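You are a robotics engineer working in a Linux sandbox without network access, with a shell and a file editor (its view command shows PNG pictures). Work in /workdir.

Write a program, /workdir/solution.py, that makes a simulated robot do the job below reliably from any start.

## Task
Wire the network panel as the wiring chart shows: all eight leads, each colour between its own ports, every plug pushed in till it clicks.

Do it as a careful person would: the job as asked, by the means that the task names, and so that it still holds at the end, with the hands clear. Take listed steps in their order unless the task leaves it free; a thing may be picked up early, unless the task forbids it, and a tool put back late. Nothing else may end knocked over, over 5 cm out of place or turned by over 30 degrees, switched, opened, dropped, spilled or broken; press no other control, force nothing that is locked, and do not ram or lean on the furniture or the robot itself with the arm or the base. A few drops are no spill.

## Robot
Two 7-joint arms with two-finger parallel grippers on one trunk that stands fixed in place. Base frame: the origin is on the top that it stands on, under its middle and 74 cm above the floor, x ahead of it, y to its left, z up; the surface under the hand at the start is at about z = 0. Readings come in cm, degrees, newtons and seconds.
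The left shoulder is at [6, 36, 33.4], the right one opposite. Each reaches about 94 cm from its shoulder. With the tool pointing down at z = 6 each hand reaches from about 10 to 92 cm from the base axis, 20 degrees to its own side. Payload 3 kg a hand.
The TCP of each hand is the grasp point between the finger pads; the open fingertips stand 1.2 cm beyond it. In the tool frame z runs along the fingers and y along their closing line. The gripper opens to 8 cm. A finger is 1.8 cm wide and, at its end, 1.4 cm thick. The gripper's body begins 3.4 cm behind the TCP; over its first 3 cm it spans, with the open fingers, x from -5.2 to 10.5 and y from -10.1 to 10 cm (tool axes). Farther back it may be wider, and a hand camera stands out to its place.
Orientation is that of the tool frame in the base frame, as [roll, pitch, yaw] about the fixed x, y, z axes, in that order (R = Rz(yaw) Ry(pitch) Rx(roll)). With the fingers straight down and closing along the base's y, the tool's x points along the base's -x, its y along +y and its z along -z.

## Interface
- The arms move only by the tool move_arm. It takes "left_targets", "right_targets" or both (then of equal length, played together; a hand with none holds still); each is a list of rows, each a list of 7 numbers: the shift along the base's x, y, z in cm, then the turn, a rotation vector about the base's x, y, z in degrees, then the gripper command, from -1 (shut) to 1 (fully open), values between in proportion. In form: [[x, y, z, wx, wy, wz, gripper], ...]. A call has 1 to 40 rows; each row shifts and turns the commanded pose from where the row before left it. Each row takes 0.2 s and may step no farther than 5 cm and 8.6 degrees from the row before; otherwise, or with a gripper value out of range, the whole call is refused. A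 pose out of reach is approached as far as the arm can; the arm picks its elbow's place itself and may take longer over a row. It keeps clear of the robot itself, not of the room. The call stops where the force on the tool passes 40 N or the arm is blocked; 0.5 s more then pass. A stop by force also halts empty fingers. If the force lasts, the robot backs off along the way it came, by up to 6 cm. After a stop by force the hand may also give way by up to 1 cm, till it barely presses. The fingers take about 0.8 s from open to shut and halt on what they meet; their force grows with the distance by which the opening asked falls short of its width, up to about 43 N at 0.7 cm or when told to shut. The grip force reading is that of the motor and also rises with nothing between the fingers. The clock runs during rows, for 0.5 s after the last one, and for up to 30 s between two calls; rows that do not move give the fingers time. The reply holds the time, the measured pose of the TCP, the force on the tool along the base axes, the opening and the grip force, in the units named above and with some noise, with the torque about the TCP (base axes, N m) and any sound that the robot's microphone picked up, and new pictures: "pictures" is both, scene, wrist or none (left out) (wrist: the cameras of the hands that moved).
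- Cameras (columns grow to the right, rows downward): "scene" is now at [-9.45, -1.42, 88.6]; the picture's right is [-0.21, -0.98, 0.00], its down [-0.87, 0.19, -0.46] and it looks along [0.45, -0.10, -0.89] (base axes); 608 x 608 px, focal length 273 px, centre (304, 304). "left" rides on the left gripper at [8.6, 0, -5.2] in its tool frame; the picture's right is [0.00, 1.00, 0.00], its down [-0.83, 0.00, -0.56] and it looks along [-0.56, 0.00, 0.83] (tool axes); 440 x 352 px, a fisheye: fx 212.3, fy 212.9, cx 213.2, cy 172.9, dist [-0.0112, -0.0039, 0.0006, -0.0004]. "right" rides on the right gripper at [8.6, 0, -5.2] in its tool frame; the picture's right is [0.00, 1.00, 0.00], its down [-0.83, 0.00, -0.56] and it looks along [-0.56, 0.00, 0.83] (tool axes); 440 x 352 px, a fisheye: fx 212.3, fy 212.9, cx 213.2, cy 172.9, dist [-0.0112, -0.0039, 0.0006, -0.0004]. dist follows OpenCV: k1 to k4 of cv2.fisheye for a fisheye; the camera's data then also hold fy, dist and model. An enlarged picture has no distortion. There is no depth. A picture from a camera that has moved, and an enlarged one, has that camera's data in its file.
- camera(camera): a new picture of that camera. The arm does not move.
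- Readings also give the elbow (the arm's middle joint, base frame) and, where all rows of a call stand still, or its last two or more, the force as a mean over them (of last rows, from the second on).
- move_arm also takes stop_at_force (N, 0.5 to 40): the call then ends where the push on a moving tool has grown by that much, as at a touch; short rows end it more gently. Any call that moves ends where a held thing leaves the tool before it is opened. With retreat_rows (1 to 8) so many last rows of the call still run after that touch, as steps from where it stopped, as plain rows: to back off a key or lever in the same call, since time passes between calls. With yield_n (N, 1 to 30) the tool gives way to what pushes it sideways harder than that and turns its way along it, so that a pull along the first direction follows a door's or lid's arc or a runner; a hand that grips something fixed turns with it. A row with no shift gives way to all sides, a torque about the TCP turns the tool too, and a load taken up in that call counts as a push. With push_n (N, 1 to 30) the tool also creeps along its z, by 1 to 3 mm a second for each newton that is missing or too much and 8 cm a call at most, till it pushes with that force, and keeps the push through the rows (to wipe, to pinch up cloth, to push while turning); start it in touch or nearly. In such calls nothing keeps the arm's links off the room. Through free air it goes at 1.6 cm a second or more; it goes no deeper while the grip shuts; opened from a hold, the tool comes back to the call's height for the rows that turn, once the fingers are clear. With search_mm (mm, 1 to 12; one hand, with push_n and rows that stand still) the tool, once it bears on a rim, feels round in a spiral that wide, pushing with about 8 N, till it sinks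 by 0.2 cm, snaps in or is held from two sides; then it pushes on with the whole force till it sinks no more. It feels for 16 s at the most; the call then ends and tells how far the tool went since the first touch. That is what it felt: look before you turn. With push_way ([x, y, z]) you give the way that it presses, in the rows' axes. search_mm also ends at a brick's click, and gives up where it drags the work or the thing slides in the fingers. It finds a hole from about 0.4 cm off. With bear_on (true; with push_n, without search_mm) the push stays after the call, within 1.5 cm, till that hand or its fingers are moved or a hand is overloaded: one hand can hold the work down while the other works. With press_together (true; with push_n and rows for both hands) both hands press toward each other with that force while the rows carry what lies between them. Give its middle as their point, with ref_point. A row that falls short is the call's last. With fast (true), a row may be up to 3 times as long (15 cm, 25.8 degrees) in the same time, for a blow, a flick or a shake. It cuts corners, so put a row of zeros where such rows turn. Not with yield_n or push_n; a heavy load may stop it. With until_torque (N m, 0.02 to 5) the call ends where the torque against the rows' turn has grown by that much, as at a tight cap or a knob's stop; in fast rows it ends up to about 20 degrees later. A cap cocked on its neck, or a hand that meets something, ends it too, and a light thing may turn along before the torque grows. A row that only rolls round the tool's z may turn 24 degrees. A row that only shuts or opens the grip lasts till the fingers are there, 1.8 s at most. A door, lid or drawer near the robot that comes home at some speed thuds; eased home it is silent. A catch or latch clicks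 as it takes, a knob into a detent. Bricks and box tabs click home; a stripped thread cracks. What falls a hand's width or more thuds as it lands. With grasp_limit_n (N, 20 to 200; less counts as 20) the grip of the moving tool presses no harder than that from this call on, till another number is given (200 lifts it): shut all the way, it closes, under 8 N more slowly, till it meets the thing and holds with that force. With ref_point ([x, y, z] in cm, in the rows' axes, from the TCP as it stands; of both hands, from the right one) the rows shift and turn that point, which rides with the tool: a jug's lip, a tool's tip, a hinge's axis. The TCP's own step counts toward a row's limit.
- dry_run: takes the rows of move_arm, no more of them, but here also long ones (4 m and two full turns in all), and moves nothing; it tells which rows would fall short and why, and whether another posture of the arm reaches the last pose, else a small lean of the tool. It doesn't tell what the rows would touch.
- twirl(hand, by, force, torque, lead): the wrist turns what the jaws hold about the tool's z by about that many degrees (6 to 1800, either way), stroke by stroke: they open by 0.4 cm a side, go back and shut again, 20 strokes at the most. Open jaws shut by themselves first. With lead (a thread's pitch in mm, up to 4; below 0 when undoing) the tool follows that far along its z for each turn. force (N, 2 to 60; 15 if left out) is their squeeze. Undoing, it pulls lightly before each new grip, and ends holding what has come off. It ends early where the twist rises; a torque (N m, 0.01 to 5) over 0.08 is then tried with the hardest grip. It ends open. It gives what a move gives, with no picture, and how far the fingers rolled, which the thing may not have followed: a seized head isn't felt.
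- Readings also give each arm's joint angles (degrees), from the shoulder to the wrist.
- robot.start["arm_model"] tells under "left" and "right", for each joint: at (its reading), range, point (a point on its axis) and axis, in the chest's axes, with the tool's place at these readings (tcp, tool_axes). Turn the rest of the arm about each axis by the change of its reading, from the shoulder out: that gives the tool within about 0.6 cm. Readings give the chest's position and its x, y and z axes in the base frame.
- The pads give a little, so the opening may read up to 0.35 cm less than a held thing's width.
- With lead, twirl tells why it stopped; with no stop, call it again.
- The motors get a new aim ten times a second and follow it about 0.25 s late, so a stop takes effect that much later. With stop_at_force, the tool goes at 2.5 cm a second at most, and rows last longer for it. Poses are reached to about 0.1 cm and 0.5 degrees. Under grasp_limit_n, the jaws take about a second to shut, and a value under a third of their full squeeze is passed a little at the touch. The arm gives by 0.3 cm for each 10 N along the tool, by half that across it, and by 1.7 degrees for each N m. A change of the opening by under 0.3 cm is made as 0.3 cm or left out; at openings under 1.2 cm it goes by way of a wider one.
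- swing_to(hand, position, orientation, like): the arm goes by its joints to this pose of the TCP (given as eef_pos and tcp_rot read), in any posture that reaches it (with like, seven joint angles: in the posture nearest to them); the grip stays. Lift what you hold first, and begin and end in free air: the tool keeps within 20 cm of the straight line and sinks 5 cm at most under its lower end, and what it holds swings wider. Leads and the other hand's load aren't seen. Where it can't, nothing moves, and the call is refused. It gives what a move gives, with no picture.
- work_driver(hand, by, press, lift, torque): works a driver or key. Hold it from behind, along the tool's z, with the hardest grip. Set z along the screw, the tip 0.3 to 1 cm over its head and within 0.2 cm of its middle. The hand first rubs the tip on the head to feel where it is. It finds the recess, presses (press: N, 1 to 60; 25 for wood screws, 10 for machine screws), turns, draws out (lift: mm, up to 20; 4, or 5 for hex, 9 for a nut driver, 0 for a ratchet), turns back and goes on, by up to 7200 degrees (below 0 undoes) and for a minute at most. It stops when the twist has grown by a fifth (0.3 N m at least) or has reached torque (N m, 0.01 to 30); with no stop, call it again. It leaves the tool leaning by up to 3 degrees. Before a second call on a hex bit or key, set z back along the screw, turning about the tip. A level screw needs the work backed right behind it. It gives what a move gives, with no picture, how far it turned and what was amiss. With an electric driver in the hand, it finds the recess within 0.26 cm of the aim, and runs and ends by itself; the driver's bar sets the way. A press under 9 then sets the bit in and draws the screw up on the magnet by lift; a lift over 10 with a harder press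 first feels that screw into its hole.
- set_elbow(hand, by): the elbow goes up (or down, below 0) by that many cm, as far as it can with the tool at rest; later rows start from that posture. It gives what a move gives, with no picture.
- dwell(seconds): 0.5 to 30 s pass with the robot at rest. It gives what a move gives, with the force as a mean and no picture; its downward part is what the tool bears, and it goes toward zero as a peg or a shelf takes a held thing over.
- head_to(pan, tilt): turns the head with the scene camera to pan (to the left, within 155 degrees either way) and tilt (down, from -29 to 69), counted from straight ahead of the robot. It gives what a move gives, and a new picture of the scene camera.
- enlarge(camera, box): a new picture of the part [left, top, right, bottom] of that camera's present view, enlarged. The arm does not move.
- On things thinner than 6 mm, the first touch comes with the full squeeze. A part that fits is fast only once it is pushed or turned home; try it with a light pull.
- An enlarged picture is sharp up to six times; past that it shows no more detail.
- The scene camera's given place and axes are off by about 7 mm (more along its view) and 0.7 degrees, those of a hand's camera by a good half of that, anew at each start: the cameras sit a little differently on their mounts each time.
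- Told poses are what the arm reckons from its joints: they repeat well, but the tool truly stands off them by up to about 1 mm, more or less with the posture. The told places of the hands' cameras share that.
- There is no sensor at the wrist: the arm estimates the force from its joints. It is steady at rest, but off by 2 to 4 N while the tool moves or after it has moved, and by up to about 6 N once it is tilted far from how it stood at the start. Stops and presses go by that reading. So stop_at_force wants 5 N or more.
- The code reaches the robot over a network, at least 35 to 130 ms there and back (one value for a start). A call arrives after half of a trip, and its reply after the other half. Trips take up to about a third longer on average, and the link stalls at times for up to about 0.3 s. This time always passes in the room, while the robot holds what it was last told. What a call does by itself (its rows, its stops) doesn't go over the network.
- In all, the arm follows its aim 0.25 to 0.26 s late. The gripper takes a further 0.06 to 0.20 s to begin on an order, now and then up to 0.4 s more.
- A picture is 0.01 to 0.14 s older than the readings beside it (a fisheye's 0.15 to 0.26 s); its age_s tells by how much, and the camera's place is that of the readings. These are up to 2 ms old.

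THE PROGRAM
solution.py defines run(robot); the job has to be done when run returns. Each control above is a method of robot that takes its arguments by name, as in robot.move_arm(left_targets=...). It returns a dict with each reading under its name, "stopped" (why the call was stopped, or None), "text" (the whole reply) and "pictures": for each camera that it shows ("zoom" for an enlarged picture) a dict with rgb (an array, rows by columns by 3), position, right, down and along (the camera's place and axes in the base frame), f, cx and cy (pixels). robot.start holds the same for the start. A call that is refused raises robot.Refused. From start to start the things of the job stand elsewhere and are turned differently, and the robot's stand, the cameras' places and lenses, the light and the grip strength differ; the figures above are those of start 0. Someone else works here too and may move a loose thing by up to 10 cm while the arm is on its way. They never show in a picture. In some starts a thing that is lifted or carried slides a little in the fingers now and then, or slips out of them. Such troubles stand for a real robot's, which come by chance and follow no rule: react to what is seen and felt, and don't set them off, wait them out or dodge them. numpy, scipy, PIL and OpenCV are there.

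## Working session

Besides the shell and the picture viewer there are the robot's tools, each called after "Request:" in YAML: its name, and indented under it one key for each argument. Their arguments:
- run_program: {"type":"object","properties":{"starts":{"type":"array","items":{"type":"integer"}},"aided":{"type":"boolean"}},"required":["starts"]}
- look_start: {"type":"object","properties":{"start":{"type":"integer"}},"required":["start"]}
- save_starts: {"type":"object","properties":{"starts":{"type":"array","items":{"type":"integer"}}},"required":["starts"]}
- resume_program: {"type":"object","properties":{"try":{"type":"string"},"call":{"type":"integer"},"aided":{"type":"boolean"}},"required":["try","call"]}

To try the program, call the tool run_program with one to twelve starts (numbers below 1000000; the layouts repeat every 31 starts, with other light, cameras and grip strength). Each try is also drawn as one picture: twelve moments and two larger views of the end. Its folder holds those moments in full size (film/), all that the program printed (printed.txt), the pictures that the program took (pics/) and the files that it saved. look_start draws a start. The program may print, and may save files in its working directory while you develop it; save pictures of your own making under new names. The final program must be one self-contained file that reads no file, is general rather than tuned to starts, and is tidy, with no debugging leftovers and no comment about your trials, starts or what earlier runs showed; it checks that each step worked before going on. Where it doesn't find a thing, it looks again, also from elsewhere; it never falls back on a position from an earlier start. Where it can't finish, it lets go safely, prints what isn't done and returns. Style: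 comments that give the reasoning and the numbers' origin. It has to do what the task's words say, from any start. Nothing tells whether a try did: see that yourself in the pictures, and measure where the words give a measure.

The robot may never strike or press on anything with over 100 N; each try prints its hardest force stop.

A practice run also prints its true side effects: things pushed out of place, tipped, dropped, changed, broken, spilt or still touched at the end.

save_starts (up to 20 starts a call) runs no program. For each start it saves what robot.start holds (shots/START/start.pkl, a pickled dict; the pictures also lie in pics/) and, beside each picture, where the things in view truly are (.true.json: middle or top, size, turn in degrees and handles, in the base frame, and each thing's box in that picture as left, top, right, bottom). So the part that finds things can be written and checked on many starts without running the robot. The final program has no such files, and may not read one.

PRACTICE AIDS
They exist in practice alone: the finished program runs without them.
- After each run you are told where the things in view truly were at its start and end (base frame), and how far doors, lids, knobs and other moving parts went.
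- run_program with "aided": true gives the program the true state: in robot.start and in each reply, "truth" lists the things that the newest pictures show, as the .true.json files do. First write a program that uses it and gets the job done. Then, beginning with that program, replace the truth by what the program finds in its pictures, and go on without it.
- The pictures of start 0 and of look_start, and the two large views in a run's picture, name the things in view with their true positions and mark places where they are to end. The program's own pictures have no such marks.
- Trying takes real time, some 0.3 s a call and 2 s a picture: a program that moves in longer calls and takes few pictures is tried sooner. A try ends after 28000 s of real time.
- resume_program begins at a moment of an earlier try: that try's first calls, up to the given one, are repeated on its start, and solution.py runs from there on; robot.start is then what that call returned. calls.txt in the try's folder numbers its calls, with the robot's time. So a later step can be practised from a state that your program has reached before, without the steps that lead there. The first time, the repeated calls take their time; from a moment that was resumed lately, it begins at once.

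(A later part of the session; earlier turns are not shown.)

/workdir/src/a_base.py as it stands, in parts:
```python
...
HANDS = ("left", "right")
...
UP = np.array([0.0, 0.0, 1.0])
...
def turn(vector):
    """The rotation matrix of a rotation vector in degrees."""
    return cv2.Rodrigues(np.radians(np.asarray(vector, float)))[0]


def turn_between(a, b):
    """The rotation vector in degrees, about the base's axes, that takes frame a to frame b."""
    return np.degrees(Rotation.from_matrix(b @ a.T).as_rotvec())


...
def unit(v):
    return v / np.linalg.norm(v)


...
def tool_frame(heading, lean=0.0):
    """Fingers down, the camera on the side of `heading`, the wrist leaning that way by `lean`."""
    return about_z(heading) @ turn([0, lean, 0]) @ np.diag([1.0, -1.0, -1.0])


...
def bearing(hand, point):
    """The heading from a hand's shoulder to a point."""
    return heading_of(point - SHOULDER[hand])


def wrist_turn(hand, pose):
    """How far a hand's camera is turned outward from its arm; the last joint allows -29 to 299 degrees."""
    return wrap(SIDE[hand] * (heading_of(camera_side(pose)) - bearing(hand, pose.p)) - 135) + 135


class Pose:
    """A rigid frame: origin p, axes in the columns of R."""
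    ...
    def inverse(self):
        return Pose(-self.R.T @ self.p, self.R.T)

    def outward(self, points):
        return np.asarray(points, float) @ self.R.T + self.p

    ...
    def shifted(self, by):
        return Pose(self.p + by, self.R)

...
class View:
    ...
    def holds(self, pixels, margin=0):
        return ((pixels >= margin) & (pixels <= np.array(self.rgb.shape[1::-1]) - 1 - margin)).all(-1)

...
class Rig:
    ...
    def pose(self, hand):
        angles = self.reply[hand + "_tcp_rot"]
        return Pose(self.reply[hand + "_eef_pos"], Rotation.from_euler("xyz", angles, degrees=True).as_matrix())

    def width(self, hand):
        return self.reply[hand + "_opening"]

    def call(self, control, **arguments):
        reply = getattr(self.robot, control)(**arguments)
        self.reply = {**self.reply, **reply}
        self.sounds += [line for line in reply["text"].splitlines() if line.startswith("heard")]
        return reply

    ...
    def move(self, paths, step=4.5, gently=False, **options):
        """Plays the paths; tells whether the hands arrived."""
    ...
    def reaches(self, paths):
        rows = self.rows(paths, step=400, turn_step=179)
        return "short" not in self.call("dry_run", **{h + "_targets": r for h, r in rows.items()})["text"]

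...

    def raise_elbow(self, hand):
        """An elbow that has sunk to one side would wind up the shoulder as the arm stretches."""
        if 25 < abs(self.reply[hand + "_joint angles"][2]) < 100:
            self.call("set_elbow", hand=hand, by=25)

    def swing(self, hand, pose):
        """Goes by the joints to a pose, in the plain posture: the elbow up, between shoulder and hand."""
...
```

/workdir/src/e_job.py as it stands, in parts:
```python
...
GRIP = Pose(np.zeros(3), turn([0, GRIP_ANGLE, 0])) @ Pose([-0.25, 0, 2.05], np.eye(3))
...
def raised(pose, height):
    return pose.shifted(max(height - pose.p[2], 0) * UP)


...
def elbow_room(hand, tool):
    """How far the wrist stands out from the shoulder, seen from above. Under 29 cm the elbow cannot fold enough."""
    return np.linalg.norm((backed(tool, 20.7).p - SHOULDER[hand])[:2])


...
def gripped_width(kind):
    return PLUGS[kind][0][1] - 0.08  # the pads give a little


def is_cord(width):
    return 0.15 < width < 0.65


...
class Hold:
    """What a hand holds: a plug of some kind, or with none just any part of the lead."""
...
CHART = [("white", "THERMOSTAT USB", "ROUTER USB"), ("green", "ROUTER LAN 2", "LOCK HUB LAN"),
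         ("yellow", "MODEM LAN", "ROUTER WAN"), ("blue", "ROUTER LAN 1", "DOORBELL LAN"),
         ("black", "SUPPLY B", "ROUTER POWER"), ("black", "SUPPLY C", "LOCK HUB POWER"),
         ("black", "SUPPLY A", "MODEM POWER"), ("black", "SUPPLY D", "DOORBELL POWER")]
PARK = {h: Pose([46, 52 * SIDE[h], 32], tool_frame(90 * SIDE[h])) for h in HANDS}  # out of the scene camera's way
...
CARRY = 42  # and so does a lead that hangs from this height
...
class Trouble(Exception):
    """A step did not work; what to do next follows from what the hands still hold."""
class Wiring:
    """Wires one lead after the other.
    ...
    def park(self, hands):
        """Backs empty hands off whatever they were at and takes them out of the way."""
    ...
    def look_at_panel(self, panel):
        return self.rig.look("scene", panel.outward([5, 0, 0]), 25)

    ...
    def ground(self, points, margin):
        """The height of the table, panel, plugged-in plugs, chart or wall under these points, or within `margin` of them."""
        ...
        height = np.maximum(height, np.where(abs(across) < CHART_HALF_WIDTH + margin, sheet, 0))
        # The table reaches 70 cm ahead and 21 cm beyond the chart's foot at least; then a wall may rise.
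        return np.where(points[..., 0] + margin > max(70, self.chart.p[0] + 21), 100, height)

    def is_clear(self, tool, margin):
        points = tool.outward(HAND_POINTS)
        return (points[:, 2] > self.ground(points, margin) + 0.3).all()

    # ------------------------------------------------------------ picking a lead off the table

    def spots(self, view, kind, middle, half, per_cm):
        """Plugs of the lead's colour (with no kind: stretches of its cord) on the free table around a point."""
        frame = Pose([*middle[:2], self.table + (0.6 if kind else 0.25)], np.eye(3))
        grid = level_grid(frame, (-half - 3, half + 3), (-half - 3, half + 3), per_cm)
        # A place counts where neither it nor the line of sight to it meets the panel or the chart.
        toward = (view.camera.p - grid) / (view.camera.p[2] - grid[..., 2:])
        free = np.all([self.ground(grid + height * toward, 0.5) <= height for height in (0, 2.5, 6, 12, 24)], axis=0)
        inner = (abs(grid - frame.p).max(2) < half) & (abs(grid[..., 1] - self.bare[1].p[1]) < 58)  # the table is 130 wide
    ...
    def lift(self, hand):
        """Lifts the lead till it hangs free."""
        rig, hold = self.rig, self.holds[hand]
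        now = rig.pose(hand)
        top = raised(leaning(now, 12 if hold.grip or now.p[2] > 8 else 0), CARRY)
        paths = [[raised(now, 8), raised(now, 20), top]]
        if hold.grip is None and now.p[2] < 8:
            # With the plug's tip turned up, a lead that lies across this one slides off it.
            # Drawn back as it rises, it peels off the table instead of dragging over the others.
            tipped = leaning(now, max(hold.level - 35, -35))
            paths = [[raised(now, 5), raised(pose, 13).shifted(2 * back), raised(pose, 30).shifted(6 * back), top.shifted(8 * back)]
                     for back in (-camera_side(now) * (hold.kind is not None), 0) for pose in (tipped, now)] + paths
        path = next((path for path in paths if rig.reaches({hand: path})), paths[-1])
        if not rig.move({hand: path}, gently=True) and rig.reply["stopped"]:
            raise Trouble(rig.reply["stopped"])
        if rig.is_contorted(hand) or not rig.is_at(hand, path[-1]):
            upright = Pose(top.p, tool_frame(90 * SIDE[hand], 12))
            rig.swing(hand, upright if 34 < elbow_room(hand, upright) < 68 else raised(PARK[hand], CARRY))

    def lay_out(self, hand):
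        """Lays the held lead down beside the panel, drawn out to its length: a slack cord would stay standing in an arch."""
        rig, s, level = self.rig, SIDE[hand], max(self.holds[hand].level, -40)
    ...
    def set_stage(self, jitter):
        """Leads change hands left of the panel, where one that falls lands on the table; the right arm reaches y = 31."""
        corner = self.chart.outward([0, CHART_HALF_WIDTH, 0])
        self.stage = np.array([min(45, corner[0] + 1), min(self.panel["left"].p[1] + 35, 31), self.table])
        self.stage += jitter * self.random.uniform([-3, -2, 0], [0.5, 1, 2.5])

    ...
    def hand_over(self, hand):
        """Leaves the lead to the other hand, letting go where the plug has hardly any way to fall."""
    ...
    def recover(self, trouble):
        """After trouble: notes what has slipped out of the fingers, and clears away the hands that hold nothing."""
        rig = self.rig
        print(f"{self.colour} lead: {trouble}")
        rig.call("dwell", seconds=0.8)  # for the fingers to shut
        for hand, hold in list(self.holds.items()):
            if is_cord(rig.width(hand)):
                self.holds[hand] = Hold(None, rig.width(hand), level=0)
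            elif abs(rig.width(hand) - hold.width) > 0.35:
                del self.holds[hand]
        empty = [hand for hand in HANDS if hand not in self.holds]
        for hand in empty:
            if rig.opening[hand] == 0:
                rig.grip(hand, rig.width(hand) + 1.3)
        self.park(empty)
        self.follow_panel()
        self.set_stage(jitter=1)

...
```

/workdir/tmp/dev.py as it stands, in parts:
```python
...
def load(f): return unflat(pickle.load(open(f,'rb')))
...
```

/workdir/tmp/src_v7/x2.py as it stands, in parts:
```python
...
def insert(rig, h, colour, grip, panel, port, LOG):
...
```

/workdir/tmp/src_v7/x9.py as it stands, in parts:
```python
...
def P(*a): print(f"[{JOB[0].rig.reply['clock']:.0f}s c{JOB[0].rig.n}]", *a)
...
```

```bash
cd /workdir; cat tmp/t12.py; cat tmp/dev.py | head -40; grep -n "gripped.*lean -\?25" runs/04[03]*/printed.txt runs/039*/printed.txt | cut -c1-150
```

```text
import sys; sys.path.insert(0,'/workdir/tmp')
from dev import *
# usage: run tags(comma) from to cols cell
L=load(f'/workdir/runs/{sys.argv[1]}/log.pkl')['log']; tags=sys.argv[2].split(','); a,b=int(sys.argv[3]),int(sys.argv[4]); ims=[]
for e in L:
    if a<=e['n']<=b and (e['tag'] in tags or tags==['all']):
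        v=e['view']; im=v.rgb.copy()
        if e['fits']:
            k,g,p,q=max(e['fits'],key=lambda f:sum(f[3:5]))[:4]
            for c in v.project(p.outward(outline(v,k,p)[0])): cv2.circle(im,(int(c[0]),int(c[1])),1,(255,0,255),-1)
        for kind,sp in e.get('spots',[]):
            for sc,_,s in sp[:8]:
                c,d=v.project(np.array([s.p,s.outward([2,0,0])])).astype(int); col=(255,0,255) if kind else (0,255,255)
                cv2.arrowedLine(im,tuple(map(int,c)),tuple(map(int,d)),col,2); cv2.putText(im,f"{sc:.2f}",(int(c[0])+6,int(c[1])),0,.6,col,2)
        cv2.putText(im,f"c{e['n']} {e['tag']} {e['name']}",(3,28),0,im.shape[0]/650,(255,255,0),2); ims.append(im)
print(len(ims)); tile(ims,int(sys.argv[5]),int(sys.argv[6]),out='/workdir/tmp/'+(sys.argv[7] if len(sys.argv)>7 else 'a')+'.png')
import sys, pickle, glob, importlib, numpy as np, cv2
sys.path.insert(0,'/workdir')
import types
S=types.ModuleType('S'); src=''.join(open(f).read() for f in sorted(glob.glob('/workdir/src/[a-w]_*.py'))); open('/workdir/tmp/lib.py','w').write(src)
sys.path.insert(0,'/workdir/tmp'); import lib as S
from lib import *
def unflat(o):
    if isinstance(o,dict):
        d={k:unflat(v) for k,v in o.items() if k!='_'}
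        if '_' in o:
            c=getattr(S,o['_']); x=c.__new__(c); x.__dict__.update(d); return x
        return d
    if isinstance(o,list): return [unflat(v) for v in o]
    return o
def load(f): return unflat(pickle.load(open(f,'rb')))
def tile(ims,cols,cell,out='/workdir/tmp/a.png'):
    o=[]
    for im in ims:
        s=cell/max(im.shape[:2]); im=cv2.resize(im,None,fx=s,fy=s,interpolation=cv2.INTER_AREA if s<1 else cv2.INTER_CUBIC)
        c=np.zeros((cell,cell,3),'u1'); c[:im.shape[0],:im.shape[1]]=im[:cell,:cell]; o.append(c)
    while len(o)%cols: o.append(0*o[0])
    cv2.imwrite(out,np.vstack([np.hstack(o[i:i+cols]) for i in range(0,len(o),cols)])[...,::-1])
def draw(view,kind,plug,half=3.2,size=330,src=None):
    c=view.project(plug.outward([0,0,-1.1])); k=view.f/np.linalg.norm(plug.p-view.camera.p); s=size/(2*half*k)
    M=np.array([[s,0,size/2-s*c[0]],[0,s,size/2-s*c[1]]]); im=cv2.warpAffine(view.rgb if src is None else src,M,(size,size),flags=cv2.INTER_CUBIC)
    p,n,t=outline(view,kind,plug)
    for q in view.project(plug.outward(p))@M[:,:2].T+M[:,2]: cv2.circle(im,(int(round(q[0])),int(round(q[1]))),0,(255,0,255),2)
    return im
def descr(p):
    z=p.R[:,2]; return f"{p.p.round(2)} axis {np.degrees(z[:2]).round(1)} twist {wrap(heading_of(p.R[:,1]),180):.1f}"
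runs/040_start125/printed.txt:50:[258s c162]  gripped left lan lean -25 skew 0 [27.4 12.5  1.7] moved [0.  0.1] 1.42 [(0.97, 0.0)]
runs/040_start126/printed.txt:52:[250s c163]  gripped left lan lean -25 skew 0 [50.  15.4  1.6] moved [-0.2 -0.1] 1.43 [(0.98, 0.0)]
runs/040_start128/printed.txt:80:[379s c246]  gripped right lan lean -25 skew 0 [ 51.  -33.1   1.6] moved [-0.5  0.1] 1.43 [(0.94, 0.0)]
runs/040_start128/printed.txt:169:[784s c500]  gripped right power lean -25 skew 0 [ 55.5 -43.3   1.5] moved [-0.2  0.1] 1.07 [(0.65, 0.0)]
runs/040_start130/printed.txt:154:[693s c451]  gripped right power lean -25 skew 0 [ 30.1 -42.3   1.6] moved [-0.2 -0.1] 1.04 [(0.81, 0.0)]
runs/040_start36/printed.txt:6:[53s c35]  gripped left usb lean -25 skew 0 [57.5 34.3  1.5] moved [ 0.2 -0.1] 1.51 [(0.99, 0.0)]
runs/040_start38/printed.txt:33:[160s c100]  gripped right lan lean -25 skew 0 [ 35.  -41.3   1.8] moved [-0.1  0.1] 1.41 [(0.97, 0.17)]
runs/040_start5/printed.txt:6:[53s c35]  gripped left usb lean -25 skew 0 [57.2 34.3  1.6] moved [-0.  0.] 1.51 [(0.98, 0.0)]
runs/040_start7/printed.txt:29:[156s c99]  gripped right lan lean -25 skew 0 [ 35.  -41.3   1.8] moved [0.  0.1] 1.4 [(0.97, 0.16)]
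runs/043_start157/printed.txt:63:[283s c180]  gripped left lan lean -25 skew 0 [50.  15.7  1.6] moved [ 0.3 -0.1] 1.43 [(0.98, 0.0)]
runs/043_start157/printed.txt:108:[487s c307]  gripped left power lean -25 skew 0 [56.7 22.7  1.6] moved [ 0.  -0.1] 1.06 [(0.89, 0.0)]
runs/043_start159/printed.txt:75:[368s c234]  gripped right lan lean -25 skew 0 [ 51.1 -33.2   1.6] moved [-0.4 -0.1] 1.42 [(0.97, 0.0)]
runs/043_start159/printed.txt:185:[838s c528]  gripped right power lean -25 skew 0 [ 31.4 -41.5   1.5] moved [0.1 0. ] 1.04 [(0.8, 0.0)]
runs/043_start163/printed.txt:145:[680s c420]  gripped right power lean -25 skew 0 [ 59.1 -38.2   1.6] moved [-0.1  0.1] 1.05 [(0.91, 0.0)]
runs/043_start164/printed.txt:30:[156s c100]  gripped right lan lean -25 skew 0 [ 51.2 -24.6   1.6] moved [-0.3  0. ] 1.44 [(0.97, 0.0)]
runs/043_start166/printed.txt:6:[52s c35]  gripped left usb lean -25 skew 0 [29.  28.4  1.8] moved [-0.   0.1] 1.51 [(0.96, 0.2)]
runs/043_start166/printed.txt:169:[757s c485]  gripped right power lean -25 skew 0 [ 32.4 -35.6   1.7] moved [-0.3  0. ] 1.05 [(0.89, 0.0)]
runs/043_start173/printed.txt:72:[346s c225]  gripped right lan lean -25 skew 0 [ 56.3 -26.5   1.7] moved [-0.2  0.2] 1.42 [(0.96, 0.0)]
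runs/039_start103/printed.txt:49:[259s c160]  gripped left lan lean -25 skew 0 [49.9 10.1  1.6] moved [ 0.3 -0. ] 1.41 [(0.98, 0.0)]
runs/039_start104/printed.txt:6:[54s c35]  gripped left usb lean -25 skew 0 [28.8 28.2  1.8] moved [-0.  0.] 1.48 [(0.96, 0.21)]
runs/039_start104/printed.txt:169:[795s c517]  gripped right power lean -25 skew 0 [ 32.3 -35.5   1.8] moved [-0.2  0.1] 1.01 [(0.7, 0.0)]
runs/039_start105/printed.txt:29:[160s c102]  gripped right lan lean -25 skew 0 [ 49.  -21.    1.6] moved [-0.5 -0.1] 1.41 [(0.97, 0.0)]
runs/039_start143/printed.txt:6:[54s c35]  gripped left usb lean -25 skew 0 [31.  24.7  1.5] moved [ 0.2 -0.1] 1.49 [(0.97, 0.18)]
runs/039_start143/printed.txt:29:[153s c99]  gripped right lan lean -25 skew 0 [ 31.  -33.3   1.5] moved [ 0.  -0.1] 1.43 [(0.97, 0.1)]
runs/039_start143/printed.txt:103:[474s c306]  gripped left power lean -25 skew 0 [60.  31.6  1.6] moved [-0.3 -0. ] 1.05 [(0.88, 0.02)]
```

```bash
cd /workdir; cat > src/x7.py <<'E'


def fk(robot, hand, q):
    m = robot.start['arm_model'][hand]; T = Pose(np.zeros(3), np.eye(3))
    for a, p, ax, x in zip(m['at'], m['point'], m['axis'], q):
        R = turn(unit(np.array(ax)) * (x - a)); T = T @ Pose(np.array(p) - R @ p, R)
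    return (T @ Pose(m['tcp'], Rotation.from_matrix(np.array(m['tool_axes']).T).as_matrix())).shifted(np.array(robot.start['chest position']))


def run(robot):
    j = Wiring(robot); rig = j.rig
    try:
        j.park(HANDS)
        P('fk check', (fk(robot, 'right', rig.reply['right_joint angles']).p - rig.pose('right').p).round(2), turn_between(fk(robot, 'right', rig.reply['right_joint angles']).R, rig.pose('right').R).round(1))
        for step in (0.25, 0.1):
            tool = Pose([40, -56, 1.2], tool_frame(-30, -25)); rig.opening['right'] = 2.3
            rig.move({'right': [raised(tool, 20), raised(tool, 9), raised(tool, 2.7)]})
            rig.move({'right': [tool]}, step=step, stop_at_force=10); P(step, rig.pose('right').p, rig.reply['stopped'], rig.reply['right_ft_force'])
            rig.move({'right': [raised(tool, 20)]})
        j.park(HANDS)
        q = [-5, 31, 60, 105, 164, -32, -206]; pose = fk(robot, 'right', q); P(pose.p.round(1))
        def sw(pose, like):
            try:
                r = rig.call('swing_to', hand='right', position=pose.p.tolist(), orientation=Rotation.from_matrix(pose.R).as_euler('xyz', degrees=True).tolist(), like=[*map(float, like)]); rig.aim['right'] = rig.pose('right'); return True
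            except robot.Refused as e: P('refused', pose.p.round(0), str(e)[:300])
        def plain(pose): return [bearing('right', pose.p), 0, 0, 120, 0, 60, np.clip(wrist_turn('right', pose) - 180, -205, 115)]
        if not sw(pose, q): sw(pose.shifted(15 * UP), q); rig.move({'right': [pose]})
        for goal in (Pose([41.6, 6.2, 42], tool_frame(-90, 12)), raised(PARK['right'], CARRY), PARK['right']):
            if sw(goal, plain(goal)): break
    except Exception: traceback.print_exc(file=sys.stdout)
E
./mk src/x7.py
```

```text
(no output)
```

Request:
run_program:
  starts: [14]

```text
start 14: the program ran to its end; ended at 33 s after 10 calls; force stops 0; side effects: none; picture: runs/044_start14/film.png
truly, at the start (base frame, cm): yellow network lead middle [30.3, 7.9, 0.2]; yellow network plug middle [18.0, 9.6, 0.7], turned -96.0 degrees; yellow network plug middle [42.7, 7.0, 0.7], turned -96.0 degrees; white usb lead middle [43.0, 10.4, 0.2]; white usb plug middle [30.8, 10.3, 0.5], turned -90.0 degrees; white usb plug middle [55.2, 10.4, 0.5], turned -90.0 degrees; black power lead middle [42.8, 15.1, 0.2]; black power plug middle [30.6, 15.1, 0.6], turned -90.0 degrees; black power plug middle [55.0, 15.0, 0.6], turned -90.0 degrees; black power lead middle [25.7, 19.7, 0.2]; black power plug middle [13.7, 17.2, 0.6], turned -78.0 degrees; black power plug middle [37.6, 22.2, 0.6], turned -78.0 degrees; blue network lead middle [36.8, -40.8, 0.2]; blue network plug middle [24.4, -40.4, 0.7], turned -92.0 degrees; blue network plug middle [49.2, -41.2, 0.7], turned -92.0 degrees; green network lead middle [34.3, -47.9, 0.2]
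truly, at the end (base frame, cm): yellow network lead middle [30.3, 7.9, 0.2]; yellow network plug middle [18.0, 9.6, 0.7], turned -96.0 degrees; yellow network plug middle [42.7, 7.0, 0.7], turned -96.0 degrees; white usb lead middle [43.0, 10.4, 0.2]; white usb plug middle [30.8, 10.3, 0.5], turned -90.0 degrees; white usb plug middle [55.2, 10.4, 0.5], turned -90.0 degrees; black power lead middle [42.8, 15.1, 0.2]; black power plug middle [30.6, 15.1, 0.6], turned -90.0 degrees; black power plug middle [55.0, 15.0, 0.6], turned -90.0 degrees; black power lead middle [25.7, 19.7, 0.2]; black power plug middle [13.7, 17.2, 0.6], turned -78.0 degrees; black power plug middle [37.6, 22.2, 0.6], turned -78.0 degrees; blue network lead middle [36.8, -40.8, 0.2]; blue network plug middle [24.4, -40.4, 0.7], turned -92.0 degrees; blue network plug middle [49.2, -41.2, 0.7], turned -92.0 degrees; green network lead middle [34.3, -47.9, 0.2]
[4s c1] fk check [ 0.02 -0.01  0.01] [-0.1 -0.   0.1]
[11s c3] STOP stopped in row 8 (right hand): the force on the tool changed by as much as was asked; the commanded pose now l
[11s c3]   text: 
[11s c3] short run right [ 40.  -56.    1.2] [ 0.  -0.   0.4] [ 0. -0.  0.] [  11  -22  -31  141  -13   60 -101] [  68  -52 -123  150 -134   34  -89]
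[11s c3] 0.25 [ 40.03 -56.02   1.59] stopped in row 8 (right hand): the force on the tool changed by as much as was asked; the commanded pose now lies on the row's line, as far along as the tool got [1.3, 0.1, 3.0]
[18s c6] STOP stopped in row 15 (right hand): the force on the tool changed by as much as was asked; the commanded pose now 
[18s c6]   text: 
[18s c6] short run right [ 40.  -56.    1.2] [ 0.  -0.1  0.4] [ 0.  0. -0.] [  11  -22  -31  141  -13   60 -101] [  70  -50 -123  150 -134   33  -88]
[18s c6] 0.1 [ 40.   -56.08   1.62] stopped in row 15 (right hand): the force on the tool changed by as much as was asked; the commanded pose now lies on the row's line, as far along as the tool got [0.5, 1.0, 5.6]
[23s c8] [42.1  6.4 24.8]
[28s c9] swing right [ 25 -27 -43 140 -21  61 -95] [  -8   33   65  106  156  -33 -199]
[33s c10] swing right [  -8   33   65  106  156  -33 -199] [ 54  -7  -6 116   8  62 -46]
```

```bash
cd /workdir; python - <<'E'
s=open('src/x7.py').read()
a=s.index("        for step in (0.25, 0.1):"); b=s.index("        j.park(HANDS)\n        q =")
s=s[:a]+'''        for lean, step in ((0, 0.25), (-25, 0.25), (25, 0.25), (-25, 0.1)):
            tool = Pose([55, -31, 0.8], tool_frame(-30, lean)); rig.opening['right'] = 2.3
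            rig.move({'right': [raised(tool, 34), raised(tool, 9), raised(tool, 2.7)]})
            rig.move({'right': [tool]}, step=step, stop_at_force=10); P(lean, step, rig.pose('right').p, rig.reply['stopped'][:90], rig.reply['right_ft_force'])
            rig.move({'right': [raised(tool, 34)]})
'''+s[b:]
a=s.index("        for goal in (Pose([41.6")
s=s[:a]+'''        rig.move({'right': [Pose([41.6, 6.2, 42], tool_frame(-90, 12))]})
        for k in range(2):
            for goal in (Pose([41.6, 6.2, 42], tool_frame(-90, 12)), raised(PARK['right'], CARRY), PARK['right']):
                if sw(goal, plain(goal)): return
            low, high = np.array(robot.start['arm_model']['right']['range']).T
            rig.move({'right': [fk(robot, 'right', np.clip(rig.reply['right_joint angles'], low + 8, high - 8))]}); P(rig.reply['right_joint angles'])
    except Exception: traceback.print_exc(file=sys.stdout)
'''
open('src/x7.py','w').write(s)
E
./mk src/x7.py
```

```text
(no output)
```

Request:
run_program:
  starts: [14]
  aided: true

```text
start 14: the program ran to its end; ended at 48 s after 17 calls; force stops 2, the hardest at 56 N; side effects: none; picture: runs/045_start14/film.png
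truly, at the start (base frame, cm): yellow network lead middle [30.3, 7.9, 0.2]; yellow network plug middle [18.0, 9.6, 0.7], turned -96.0 degrees; yellow network plug middle [42.7, 7.0, 0.7], turned -96.0 degrees; white usb lead middle [43.0, 10.4, 0.2]; white usb plug middle [30.8, 10.3, 0.5], turned -90.0 degrees; white usb plug middle [55.2, 10.4, 0.5], turned -90.0 degrees; black power lead middle [42.8, 15.1, 0.2]; black power plug middle [30.6, 15.1, 0.6], turned -90.0 degrees; black power plug middle [55.0, 15.0, 0.6], turned -90.0 degrees; black power lead middle [25.7, 19.7, 0.2]; black power plug middle [13.7, 17.2, 0.6], turned -78.0 degrees; black power plug middle [37.6, 22.2, 0.6], turned -78.0 degrees; blue network lead middle [36.8, -40.8, 0.2]; blue network plug middle [24.4, -40.4, 0.7], turned -92.0 degrees; blue network plug middle [49.2, -41.2, 0.7], turned -92.0 degrees; green network lead middle [34.3, -47.9, 0.2]
truly, at the end (base frame, cm): yellow network lead middle [30.3, 7.9, 0.2]; yellow network plug middle [18.0, 9.6, 0.7], turned -96.0 degrees; yellow network plug middle [42.7, 7.0, 0.7], turned -96.0 degrees; white usb lead middle [43.0, 10.4, 0.2]; white usb plug middle [30.8, 10.3, 0.5], turned -90.0 degrees; white usb plug middle [55.2, 10.4, 0.5], turned -90.0 degrees; black power lead middle [42.8, 15.1, 0.2]; black power plug middle [30.6, 15.1, 0.6], turned -90.0 degrees; black power plug middle [55.0, 15.0, 0.6], turned -90.0 degrees; black power lead middle [25.7, 19.7, 0.2]; black power plug middle [13.7, 17.2, 0.6], turned -78.0 degrees; black power plug middle [37.6, 22.2, 0.6], turned -78.0 degrees; blue network lead middle [36.8, -40.8, 0.2]; blue network plug middle [24.4, -40.4, 0.7], turned -92.0 degrees; blue network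 plug middle [49.2, -41.2, 0.7], turned -92.0 degrees; green network lead middle [34.3, -47.9, 0.2]
 much as was asked; the commanded pose now l
[9s c3]   text: 
[9s c3] short run right [ 55.  -31.    0.8] [0.3 0.2 5.1] [-1. -3.  0.] [  10  -23  -30  141  -13   59 -101] [  19   22  -11  139   11   16 -151]
[9s c3] 0 0.25 [ 55.27 -30.8    5.93] stopped in row 4 (right hand): the force on the tool changed by as much as was asked; the  [-2.6, 2.2, 1.6]
[16s c6] STOP stopped in row 4 (right hand): the force on the tool changed by as much as was asked; the commanded pose now l
[16s c6]   text: 
[16s c6] short run right [ 55.  -31.    0.8] [-0.   0.   1.7] [ 1. -0.  0.] [  10  -23  -30  141  -13   59 -101] [  15   30  -14  131 -104    6  -43]
[16s c6] -25 0.25 [ 54.98 -30.99   2.54] stopped in row 4 (right hand): the force on the tool changed by as much as was asked; the  [0.0, 1.4, 2.4]
[22s c8] STOP stopped in row 14 (right hand): the force on the tool passed its limit at 56 N (the readings are from after th
[22s c8]   text: 
[22s c8] short run right [ 55.  -31.    2.7] [ 0.5 -0.1  8.9] [-2. -6. -1.] [  10  -23  -30  141  -13   59 -101] [  20   20  -18  126   22   52 -162]
[24s c9] STOP stopped in row 5 (right hand): the force on the tool changed by as much as was asked; the commanded pose now l
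[24s c9]   text: 
[24s c9] short run right [ 55.  -31.    0.8] [ 0.3 -0.2 10.6] [-3. -8. -1.] [  10  -23  -30  141  -13   59 -101] [  21   19  -18  128   22   49 -162]
[24s c9] 25 0.25 [ 55.32 -31.16  11.37] stopped in row 5 (right hand): the force on the tool changed by as much as was asked; the  [-3.0, 1.1, 4.8]
[32s c12] STOP stopped in row 10 (right hand): the force on the tool changed by as much as was asked; the commanded pose now 
[32s c12]   text: 
[32s c12] short run right [ 55.  -31.    0.8] [0.1 0.  1.4] [1. 0. 0.] [  10  -23  -30  141  -13   59 -101] [  18   31  -17  131 -103    4  -43]
[32s c12] -25 0.1 [ 55.08 -30.96   2.23] stopped in row 10 (right hand): the force on the tool changed by as much as was asked; the [0.4, 1.7, 2.8]
[38s c14] [42.1  6.4 24.8]
[43s c15] swing right [   4  -21  -24  141  -10   59 -104] [  -8   34   66  106  156  -33 -199]
[44s c16]   text: right hand out of reach, approached as far as the arm can: row 1 (row 1: joint 5, 6 at its end (1 is at the shoulder); short by 3.7 cm and 5.0 degrees)
[44s c16] short run right [41.6  6.2 42. ] [  0.4   0.1 -16.6] [19. -2. -7.] [  10  -23  -30  141  -13   59 -101] [  -5   31   61  105  163  -33 -205]
[48s c17] swing right [  -5   31   61  105  163  -33 -205] [ 51  -7  -4 116   8  62 -46]
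```

```bash
cd /workdir; cat src/x6.py; echo ----; cat src/x4.py; echo; sed -n 314,326p runs/043_start169/calls.txt
```

```text
def run(robot):
    j = Wiring(robot); rig = j.rig
    j.park(HANDS)
    scene = rig.look("scene", [35, 0, 0], 55); rough = find_panel(scene)
    for s in (1, -1):
        rig.look('scene', [40, rough.p[1] + 36 * s, 0], 27)
    LOG[-1]['truth0'] = robot.start.get('truth')
    pickle.dump(flat(dict(log=LOG, state=dict(rough=rough))), open('log.pkl', 'wb'))
----
def run(robot):
    resumed(robot); rig = Rig(robot); h = 'right'; rig.opening[h] = 0
    panel = Pose([32.57, -8.45, 3.36], about_z(-1.15)); L = 1.3
    grip = mkgrip(33.7, .35, 2.1)
    def rel():
        p = seat.inverse() @ rig.pose(h) @ grip
        return f"{p.outward([0, 0, L]).round(2)} {turn_between(np.eye(3), p.R).round(1)} F{rig.reply[h+'_ft_force']} T{rig.reply[h+'_wrist_torque']} t{rig.reply['clock']} {rig.sounds} {rig.reply['stopped']}"
    first = True
    for port, du, dv, da, dt in [('ROUTER LAN 1', 0,0,4,0), ('ROUTER LAN 1', 0,0,-5,0), ('ROUTER LAN 1', 0,0,0,4), ('ROUTER LAN 1', 0,0,8,0)]:
        seat = port_frame(panel, port) @ Pose(np.zeros(3), tool_frame(0))
        tip = Pose([0, 0, L], np.eye(3))
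        G = seat @ Pose([du, dv, -.2], turn([0, da, dt])) @ tip.inverse() @ grip.inverse()
        T = rig.pose(h)
        if first: rig.move({h: [T.shifted(3*UP)]}); first = False
        rig.move({h: [G.shifted(1.8*UP), G]}, step=1.5); rig.sounds.clear(); print(du, dv, da, dt, rel())
        rig.press(h, -UP, 24, 8, yield_n=3); print('    yield', rel())
        for a, t in [(4, 2), (-8, -4), (4, 2), (-4, 2), (8, -4), (-4, 2)]:
            if rig.sounds: break
            n = abs(a); w = seat.R @ [0, a/n, t/n]
            rig.call('move_arm', right_targets=[[0,0,0,*map(float, w),-1]]*n, push_n=26, push_way=[0,0,-1], yield_n=3, ref_point=[float(c) for c in seat.p - .3*UP - rig.pose(h).p])
            rig.aim[h] = rig.pose(h); print('    rock', a, t, rel())
        rig.move({h: [rig.pose(h).shifted(2.5*UP)]}, step=.7)

314 483.5 s enlarge
315 485.0 s move_arm
316 485.1 s enlarge
317 486.0 s dry_run
318 488.7 s move_arm
319 490.8 s move_arm
320 490.9 s enlarge
321 492.6 s move_arm
322 494.5 s move_arm
323 494.5 s enlarge
324 495.9 s dwell
325 496.0 s enlarge
326 496.9 s set_elbow
```

```bash
cd /workdir; cat > tmp/mkres.py <<'E'
# usage: mkres.py RUN > header with a function restored(robot) that rebuilds the job's state
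import sys; sys.path.insert(0,'/workdir/tmp')
from dev import *
st=load(f'/workdir/runs/{sys.argv[1]}/log.pkl')['state']
def ps(p): return f"Pose({p.p.round(3).tolist()}, {p.R.round(6).tolist()})"
print(f'''

def restored(robot, seated):
    robot.start['pictures'] = {{c: robot.camera(camera=c)['pictures'][c] for c in ('left', 'right', 'scene')}}
    j = Wiring(robot); rig = j.rig
    j.panel = {{'left': {ps(st['panel']['left'])}, 'right': {ps(st['panel']['right'])}}}
    j.chart, j.table = {ps(st['chart'])}, {st['table']:.3f}
    rig.camera_error = {{k: np.array(v) for k, v in { {k: np.round(v,3).tolist() for k,v in st['camera_error'].items()} }.items()}}
    rig.gains = {{k: np.array(v) for k, v in { {k: np.round(v,3).tolist() for k,v in st['gains'].items()} }.items()}}
    j.panel_offsets = {{h: j.panel['left'].inverse() @ j.panel[h] for h in HANDS}}
    j.bare = (j.look_at_panel(j.panel['left']), j.panel['left'])
    j.seated = {{p for lead in CHART[:seated] for p in lead[1:]}}
    return j
''')
E
python tmp/mkres.py 043_start169 > src/x8.py
python - <<'E'
s=open('/workdir/src/x7.py').read()
s=s[:s.index("def run(robot):")]+'''def run(robot):
    j = restored(robot, 3); rig = j.rig
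    try:
        j.colour = 'blue'; j.set_stage(0)
        for h in HANDS: rig.opening[h] = 0; j.holds[h] = Hold('lan', rig.width(h), GRIP, fit_to_plug=True)
        P(rig.reply['right_joint angles'])
        j.hand_over('left'); j.park(['left'])
        def sw(pose, like):
            try:
                r = rig.call('swing_to', hand='right', position=pose.p.tolist(), orientation=Rotation.from_matrix(pose.R).as_euler('xyz', degrees=True).tolist(), like=[*map(float, like)]); rig.aim['right'] = rig.pose('right'); return True
            except robot.Refused as e: P('refused', pose.p.round(0), str(e)[:400])
        def plain(pose): return [bearing('right', pose.p), 0, 0, 120, 0, 60, np.clip(wrist_turn('right', pose) - 180, -205, 115)]
        rig.move({'right': [Pose([41.6, 6.2, 42], tool_frame(-90, 12))]})
        for k in range(2):
            for goal in (Pose([41.6, 6.2, 42], tool_frame(-90, 12)), raised(PARK['right'], CARRY)):
                if sw(goal, plain(goal)): return
            low, high = np.array(robot.start['arm_model']['right']['range']).T
            rig.move({'right': [fk(robot, 'right', np.clip(rig.reply['right_joint angles'], low + 8, high - 8))]}); P(rig.reply['right_joint angles'])
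    except Exception: traceback.print_exc(file=sys.stdout)
'''
open('/workdir/src/x7.py','w').write(s)
E
./mk src/x8.py src/x7.py; python - <<'E'
import pickle,glob
s=pickle.load(open(sorted(glob.glob('/workdir/shots/*/start.pkl'))[0],'rb')); print([k for k in s])
E
```

```text
['stopped', 'text', 'clock', 'left_eef_pos', 'left_tcp_rot', 'left_ft_force', 'left_wrist_torque', 'left_opening', 'left_grip_force', 'left_joint angles', 'left_elbow', 'right_eef_pos', 'right_tcp_rot', 'right_ft_force', 'right_wrist_torque', 'right_opening', 'right_grip_force', 'right_joint angles', 'right_elbow', 'chest position', 'chest axes', 'head pan, tilt', 'pictures', 'arm_model']
```

```bash
cd /workdir; python - <<'E'
import pickle,glob
s=pickle.load(open(sorted(glob.glob('/workdir/shots/*/start.pkl'))[0],'rb'))
t=open('/workdir/tmp/mkres.py').read()
t=t.replace("    j = Wiring(robot); rig = j.rig\n","    robot.start.setdefault('arm_model', {MODEL})\n    j = Wiring(robot); rig = j.rig\n").replace("def ps(p)","MODEL=pickle.load(open(sorted(glob.glob('/workdir/shots/*/start.pkl'))[0],'rb'))['arm_model']\ndef ps(p)")
open('/workdir/tmp/mkres.py','w').write(t)
E
python tmp/mkres.py 043_start169 > src/x8.py; ./mk src/x8.py src/x7.py
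```

```text
(no output)
```

Request:
resume_program:
  try: "043_start169"
  call: 322

```text
start 169: the program ran to its end; ended at 505 s after 15 calls; force stops 0; side effects: np blue lead a is still touched; picture: runs/046_start169/film.png
truly, at the start (base frame, cm): yellow network lead middle [30.3, 7.9, 0.2]; yellow network plug middle [18.0, 9.6, 0.7], turned -96.0 degrees; yellow network plug middle [42.7, 7.0, 0.7], turned -96.0 degrees; white usb lead middle [43.0, 10.4, 0.2]; white usb plug middle [30.8, 10.3, 0.5], turned -90.0 degrees; white usb plug middle [55.1, 10.5, 0.5], turned -90.0 degrees; black power lead middle [42.8, 15.1, 0.2]; black power plug middle [30.6, 15.2, 0.6], turned -90.0 degrees; black power plug middle [55.0, 15.0, 0.6], turned -90.0 degrees; black power lead middle [25.7, 19.7, 0.2]; black power plug middle [13.7, 17.2, 0.6], turned -78.0 degrees; black power plug middle [37.6, 22.2, 0.6], turned -78.0 degrees; blue network lead middle [36.8, -40.8, 0.2]; blue network plug middle [24.4, -40.4, 0.7], turned -92.0 degrees; blue network plug middle [49.2, -41.2, 0.7], turned -92.0 degrees; green network lead middle [34.3, -47.9, 0.2]
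truly, at the end (base frame, cm): yellow network lead middle [28.8, -7.0, 9.2]; yellow network plug middle [24.3, -13.4, 4.6], turned 86.0 degrees; yellow network plug middle [36.3, -1.0, 4.6], turned -93.0 degrees; white usb lead middle [22.0, -5.4, 10.2]; white usb plug middle [25.0, -2.0, 4.7], turned 88.0 degrees; white usb plug middle [24.5, -10.0, 4.7], turned -94.0 degrees; black power lead middle [42.8, 15.1, 0.2]; black power plug middle [30.6, 15.2, 0.6], turned -90.0 degrees; black power plug middle [55.0, 15.0, 0.6], turned -90.0 degrees; black power lead middle [25.7, 19.7, 0.2]; black power plug middle [13.7, 17.2, 0.6], turned -78.0 degrees; black power plug middle [37.6, 22.2, 0.6], turned -78.0 degrees; blue network lead middle [46.1, 19.0, 18.8]; blue network plug middle [47.6, 15.8, 23.1], turned -7.0 degrees; blue network plug middle [45.8, 18.6, 6.1], turned 50.0 degrees; green network lead middle [21.4, -29.3, 7.2]
[494s c1] [18.2, 36.4, 41.9, 89.9, 161.2, -33.0, -201.1]
[496s c2]   text: right hand out of reach, approached as far as the arm can: row 1 (row 1: joint 5, 6 at its end (1 is at the shoulder); short by 0.7 cm and 0.0 degrees)
[496s c2] short hand_over left [45.  22.3  9.8] [ 0.   5.2 25.8] [48.  0. -0.] [ 24 -26  -7 141 -12  68 -68] [  18   36   42   90  161  -33 -201]
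[496s c2] short hand_over right [45.  13.1 26.6] [-0.6  0.5 -3.4] [39. -7. -7.] [ 24 -26  -7 141 -12  68 -68] [  18   36   42   90  161  -33 -201]
[503s c6]   text: right hand out of reach, approached as far as the arm can: row 1 (row 1: joint 5, 6 at its end (1 is at the shoulder); short by 4.0 cm and 4.0 degrees)
[503s c6] short run right [41.6  6.2 42. ] [  2.8   7.2 -18.6] [19. -6. -8.] [  12  -23  -32  141  -14   60 -101] [  17   36   43   90  161  -33 -201]
[503s c7] refused [42.  6. 42.] it found no way there; nothing moved
[503s c8] refused [ 46. -52.  42.] it found no way there; nothing moved
[504s c9] [18.2, 35.3, 41.6, 90.4, 156.7, -24.7, -201.3]
[504s c10] refused [42.  6. 42.] it found no way there; nothing moved
[504s c11] refused [ 46. -52.  42.] it found no way there; nothing moved
[505s c12] [16.4, 36.4, 45.0, 90.6, 151.0, -25.4, -197.4]
```

```bash
cd /workdir; python - <<'E'
s=open('/workdir/src/x7.py').read()
a=s.index("        rig.move({'right': [Pose([41.6, 6.2, 42]")
s=s[:a]+'''        q = np.array(rig.reply['right_joint angles']); s = np.sign(q[4]); a = q.copy(); a[5] = -22
        b = a + s * np.array([0, 0, 0, 0, -160, 0, 160]); c = b.copy(); c[5] = 40
        for u, v, n in ((q, a, 2), (a, b, 10), (b, c, 5)):
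            rig.move({'right': [fk(robot, 'right', x) for x in np.linspace(u, v, n + 1)[1:]]}); P(rig.pose('right').p.round(0), np.round(rig.reply['right_joint angles']))
        goal = Pose([41.6, 6.2, 42], tool_frame(-90, 12)); sw(goal, plain(goal))
    except Exception: traceback.print_exc(file=sys.stdout)
'''
open('/workdir/src/x7.py','w').write(s)
E
./mk src/x8.py src/x7.py
```

```text
(no output)
```

Request:
resume_program:
  try: "043_start169"
  call: 322

```text
start 169: the program ran to its end; ended at 511 s after 12 calls; force stops 0; side effects: np blue lead a is still touched; picture: runs/047_start169/film.png
truly, at the start (base frame, cm): yellow network lead middle [30.3, 7.9, 0.2]; yellow network plug middle [18.0, 9.6, 0.7], turned -96.0 degrees; yellow network plug middle [42.7, 7.0, 0.7], turned -96.0 degrees; white usb lead middle [43.0, 10.4, 0.2]; white usb plug middle [30.8, 10.3, 0.5], turned -90.0 degrees; white usb plug middle [55.1, 10.5, 0.5], turned -90.0 degrees; black power lead middle [42.8, 15.1, 0.2]; black power plug middle [30.6, 15.2, 0.6], turned -90.0 degrees; black power plug middle [55.0, 15.0, 0.6], turned -90.0 degrees; black power lead middle [25.7, 19.7, 0.2]; black power plug middle [13.7, 17.2, 0.6], turned -78.0 degrees; black power plug middle [37.6, 22.2, 0.6], turned -78.0 degrees; blue network lead middle [36.8, -40.8, 0.2]; blue network plug middle [24.4, -40.4, 0.7], turned -92.0 degrees; blue network plug middle [49.2, -41.2, 0.7], turned -92.0 degrees; green network lead middle [34.3, -47.9, 0.2]
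truly, at the end (base frame, cm): yellow network lead middle [28.8, -7.0, 9.2]; yellow network plug middle [24.3, -13.4, 4.6], turned 86.0 degrees; yellow network plug middle [36.3, -1.0, 4.6], turned -93.0 degrees; white usb lead middle [22.0, -5.4, 10.2]; white usb plug middle [25.0, -2.0, 4.7], turned 88.0 degrees; white usb plug middle [24.5, -10.0, 4.7], turned -94.0 degrees; black power lead middle [42.8, 15.1, 0.2]; black power plug middle [30.6, 15.2, 0.6], turned -90.0 degrees; black power plug middle [55.0, 15.0, 0.6], turned -90.0 degrees; black power lead middle [25.7, 19.7, 0.2]; black power plug middle [13.7, 17.2, 0.6], turned -78.0 degrees; black power plug middle [37.6, 22.2, 0.6], turned -78.0 degrees; blue network lead middle [39.7, 9.1, 36.0]; blue network plug middle [41.6, 6.1, 41.1], turned 1.0 degrees; blue network plug middle [38.5, 7.2, 23.4], turned 56.0 degrees; green network lead middle [21.4, -29.3, 7.2]
[494s c1] [18.2, 36.4, 41.9, 89.9, 161.2, -33.0, -201.1]
[496s c2]   text: right hand out of reach, approached as far as the arm can: row 1 (row 1: joint 5, 6 at its end (1 is at the shoulder); short by 0.7 cm and 0.0 degrees)
[496s c2] short hand_over left [45.  22.3  9.8] [ 0.   5.2 25.8] [48.  0. -0.] [ 24 -26  -7 141 -12  68 -68] [  18   36   42   90  161  -33 -201]
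[496s c2] short hand_over right [45.  13.1 26.6] [-0.6  0.5 -3.3] [39. -7. -7.] [ 24 -26  -7 141 -12  68 -68] [  18   36   42   90  161  -33 -201]
[503s c6] [46. 17. 24.] [  17.   36.   44.   90.  159.  -22. -200.]
[506s c7] [60. 25. 51.] [  44.   28.   10.   70.  132.    3. -154.]
[509s c8] [49. 26. 31.] [ 55.  29.  -4.  89.  36.  46. -60.]
[511s c9] swing right [ 55  29  -4  89  36  46 -60] [ 56  -7  -8 116   8  62 -46]
```

```bash
cd /workdir; python - <<'E'
def sub(p,a,b):
    s=open(p).read(); assert s.count(a)==1,(p,a,s.count(a)); open(p,'w').write(s.replace(a,b))
sub('src/a_base.py','''    def raise_elbow(self, hand):''','''    def is_flipped(self, hand):
        """A wrist that is bent over backward soon meets its stops, and no swing rights it while the hand holds a thing."""
        _, _, _, _, forearm, wrist, _ = self.reply[hand + "_joint angles"]
        return abs(forearm) > 110 and wrist < 0

    def raise_elbow(self, hand):''')
sub('src/e_job.py','''            rig.swing(hand, upright if 34 < elbow_room(hand, upright) < 68 else raised(PARK[hand], CARRY))
''','''            rig.swing(hand, upright if 34 < elbow_room(hand, upright) < 68 else raised(PARK[hand], CARRY))
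        if rig.is_flipped(hand):
            raise Trouble("the wrist is bent over backward")
''')
sub('src/e_job.py','''            elif abs(rig.width(hand) - hold.width) > 0.35:
                del self.holds[hand]
''','''            elif abs(rig.width(hand) - hold.width) > 0.35:
                del self.holds[hand]
        for hand in HANDS:
            if len(self.holds) == 2 and rig.is_flipped(hand):  # it leaves the lead to the other hand
                del self.holds[hand]
''')
sub('src/e_job.py','''    # ------------------------------------------------------------ picking a lead off the table
''','''    def has_room_on_table(self, tool, opening, margin):
        """Whether the hand is clear there, and both its fingers come down on the table."""
        tips = tool.outward([(x, side * (opening / 2 + y), 1.2) for x in (-0.9, 0.9) for y in (0, 1.4) for side in (1, -1)])
        return self.is_clear(tool, margin) and not self.ground(tips, margin).any()

    # ------------------------------------------------------------ picking a lead off the table
''')
E
grep -n "is_clear\|rig.opening\[hand\] = (gr" src/e_job.py
```

```text
265:    def is_clear(self, tool, margin):
272:        return self.is_clear(tool, margin) and not self.ground(tips, margin).any()
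307:            if (-15 < wrist_turn(hand, tool) < 285 and elbow_room(hand, tool) > 32 and self.is_clear(tool, 1.0)
316:        rig.opening[hand] = (gripped_width(kind) + 1.2 if kind else 1.8) + 0.04 * abs(skew)
328:        if not self.is_clear(tool, 0.5):
404:            if all(self.is_clear(pose, 2) for pose in path):
548:                if all(self.is_clear(pose, 0.5) for pose in poses):
586:        return next((way for way in ways if self.is_clear(frame @ Pose(np.zeros(3), tool_frame(way[1])) @ GRIP.inverse(), 1.0)), ways[-1])
```

```bash
cd /workdir; python - <<'E'
def sub(p,a,b):
    s=open(p).read(); assert s.count(a)==1,(p,a,s.count(a)); open(p,'w').write(s.replace(a,b))
p='src/e_job.py'
sub(p,"not self.ground(tips, margin).any()","not self.ground(tips, margin / 2).any()")
sub(p,'''elbow_room(hand, tool) > 32 and self.is_clear(tool, 1.0)
                    and self.rig.reaches(''','''elbow_room(hand, tool) > 32
                    and self.has_room_on_table(tool, gape(kind, skew), 1.0) and self.rig.reaches(''')
sub(p,"rig.opening[hand] = (gripped_width(kind) + 1.2 if kind else 1.8) + 0.04 * abs(skew)","rig.opening[hand] = gape(kind, skew)")
sub(p,"        if not self.is_clear(tool, 0.5):\n","        if not self.has_room_on_table(tool, rig.opening[hand], 0.5):\n")
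sub(p,'''def is_cord(width):''','''def gape(kind, skew):
    """The opening for a plug (with no kind, a cord) that lies on the table: narrow, since other leads lie close by."""
    return (gripped_width(kind) + 1.2 if kind else 1.8) + 0.04 * abs(skew)


def is_cord(width):''')
s=open('src/x7.py').read()
s=s[:s.index("def run(robot):")]+'''def run(robot):
    j = Wiring(robot); rig = j.rig
    try:
        j.park(HANDS)
        for hand, xy, hd in (('right', (35, -68), -60), ('left', (45, 38), 60)):
          for lean, step in ((0, 0.25), (-25, 0.25), (25, 0.25), (-25, 0.1)):
            tool = Pose([*xy, 0.8], tool_frame(hd, lean)); rig.opening[hand] = 2.3
            rig.move({hand: [raised(tool, 20), raised(tool, 9), raised(tool, 2.7)]})
            rig.move({hand: [tool]}, step=step, stop_at_force=10); print('==', hand, lean, step, rig.pose(hand).p, (rig.reply['stopped'] or '')[30:80], rig.reply[hand + '_ft_force'])
            rig.move({hand: [raised(tool, 20)]})
    except Exception: traceback.print_exc(file=sys.stdout)
def P(*a): pass
'''
open('src/x7.py','w').write(s)
E
./mk src/x7.py
```

```text
(no output)
```

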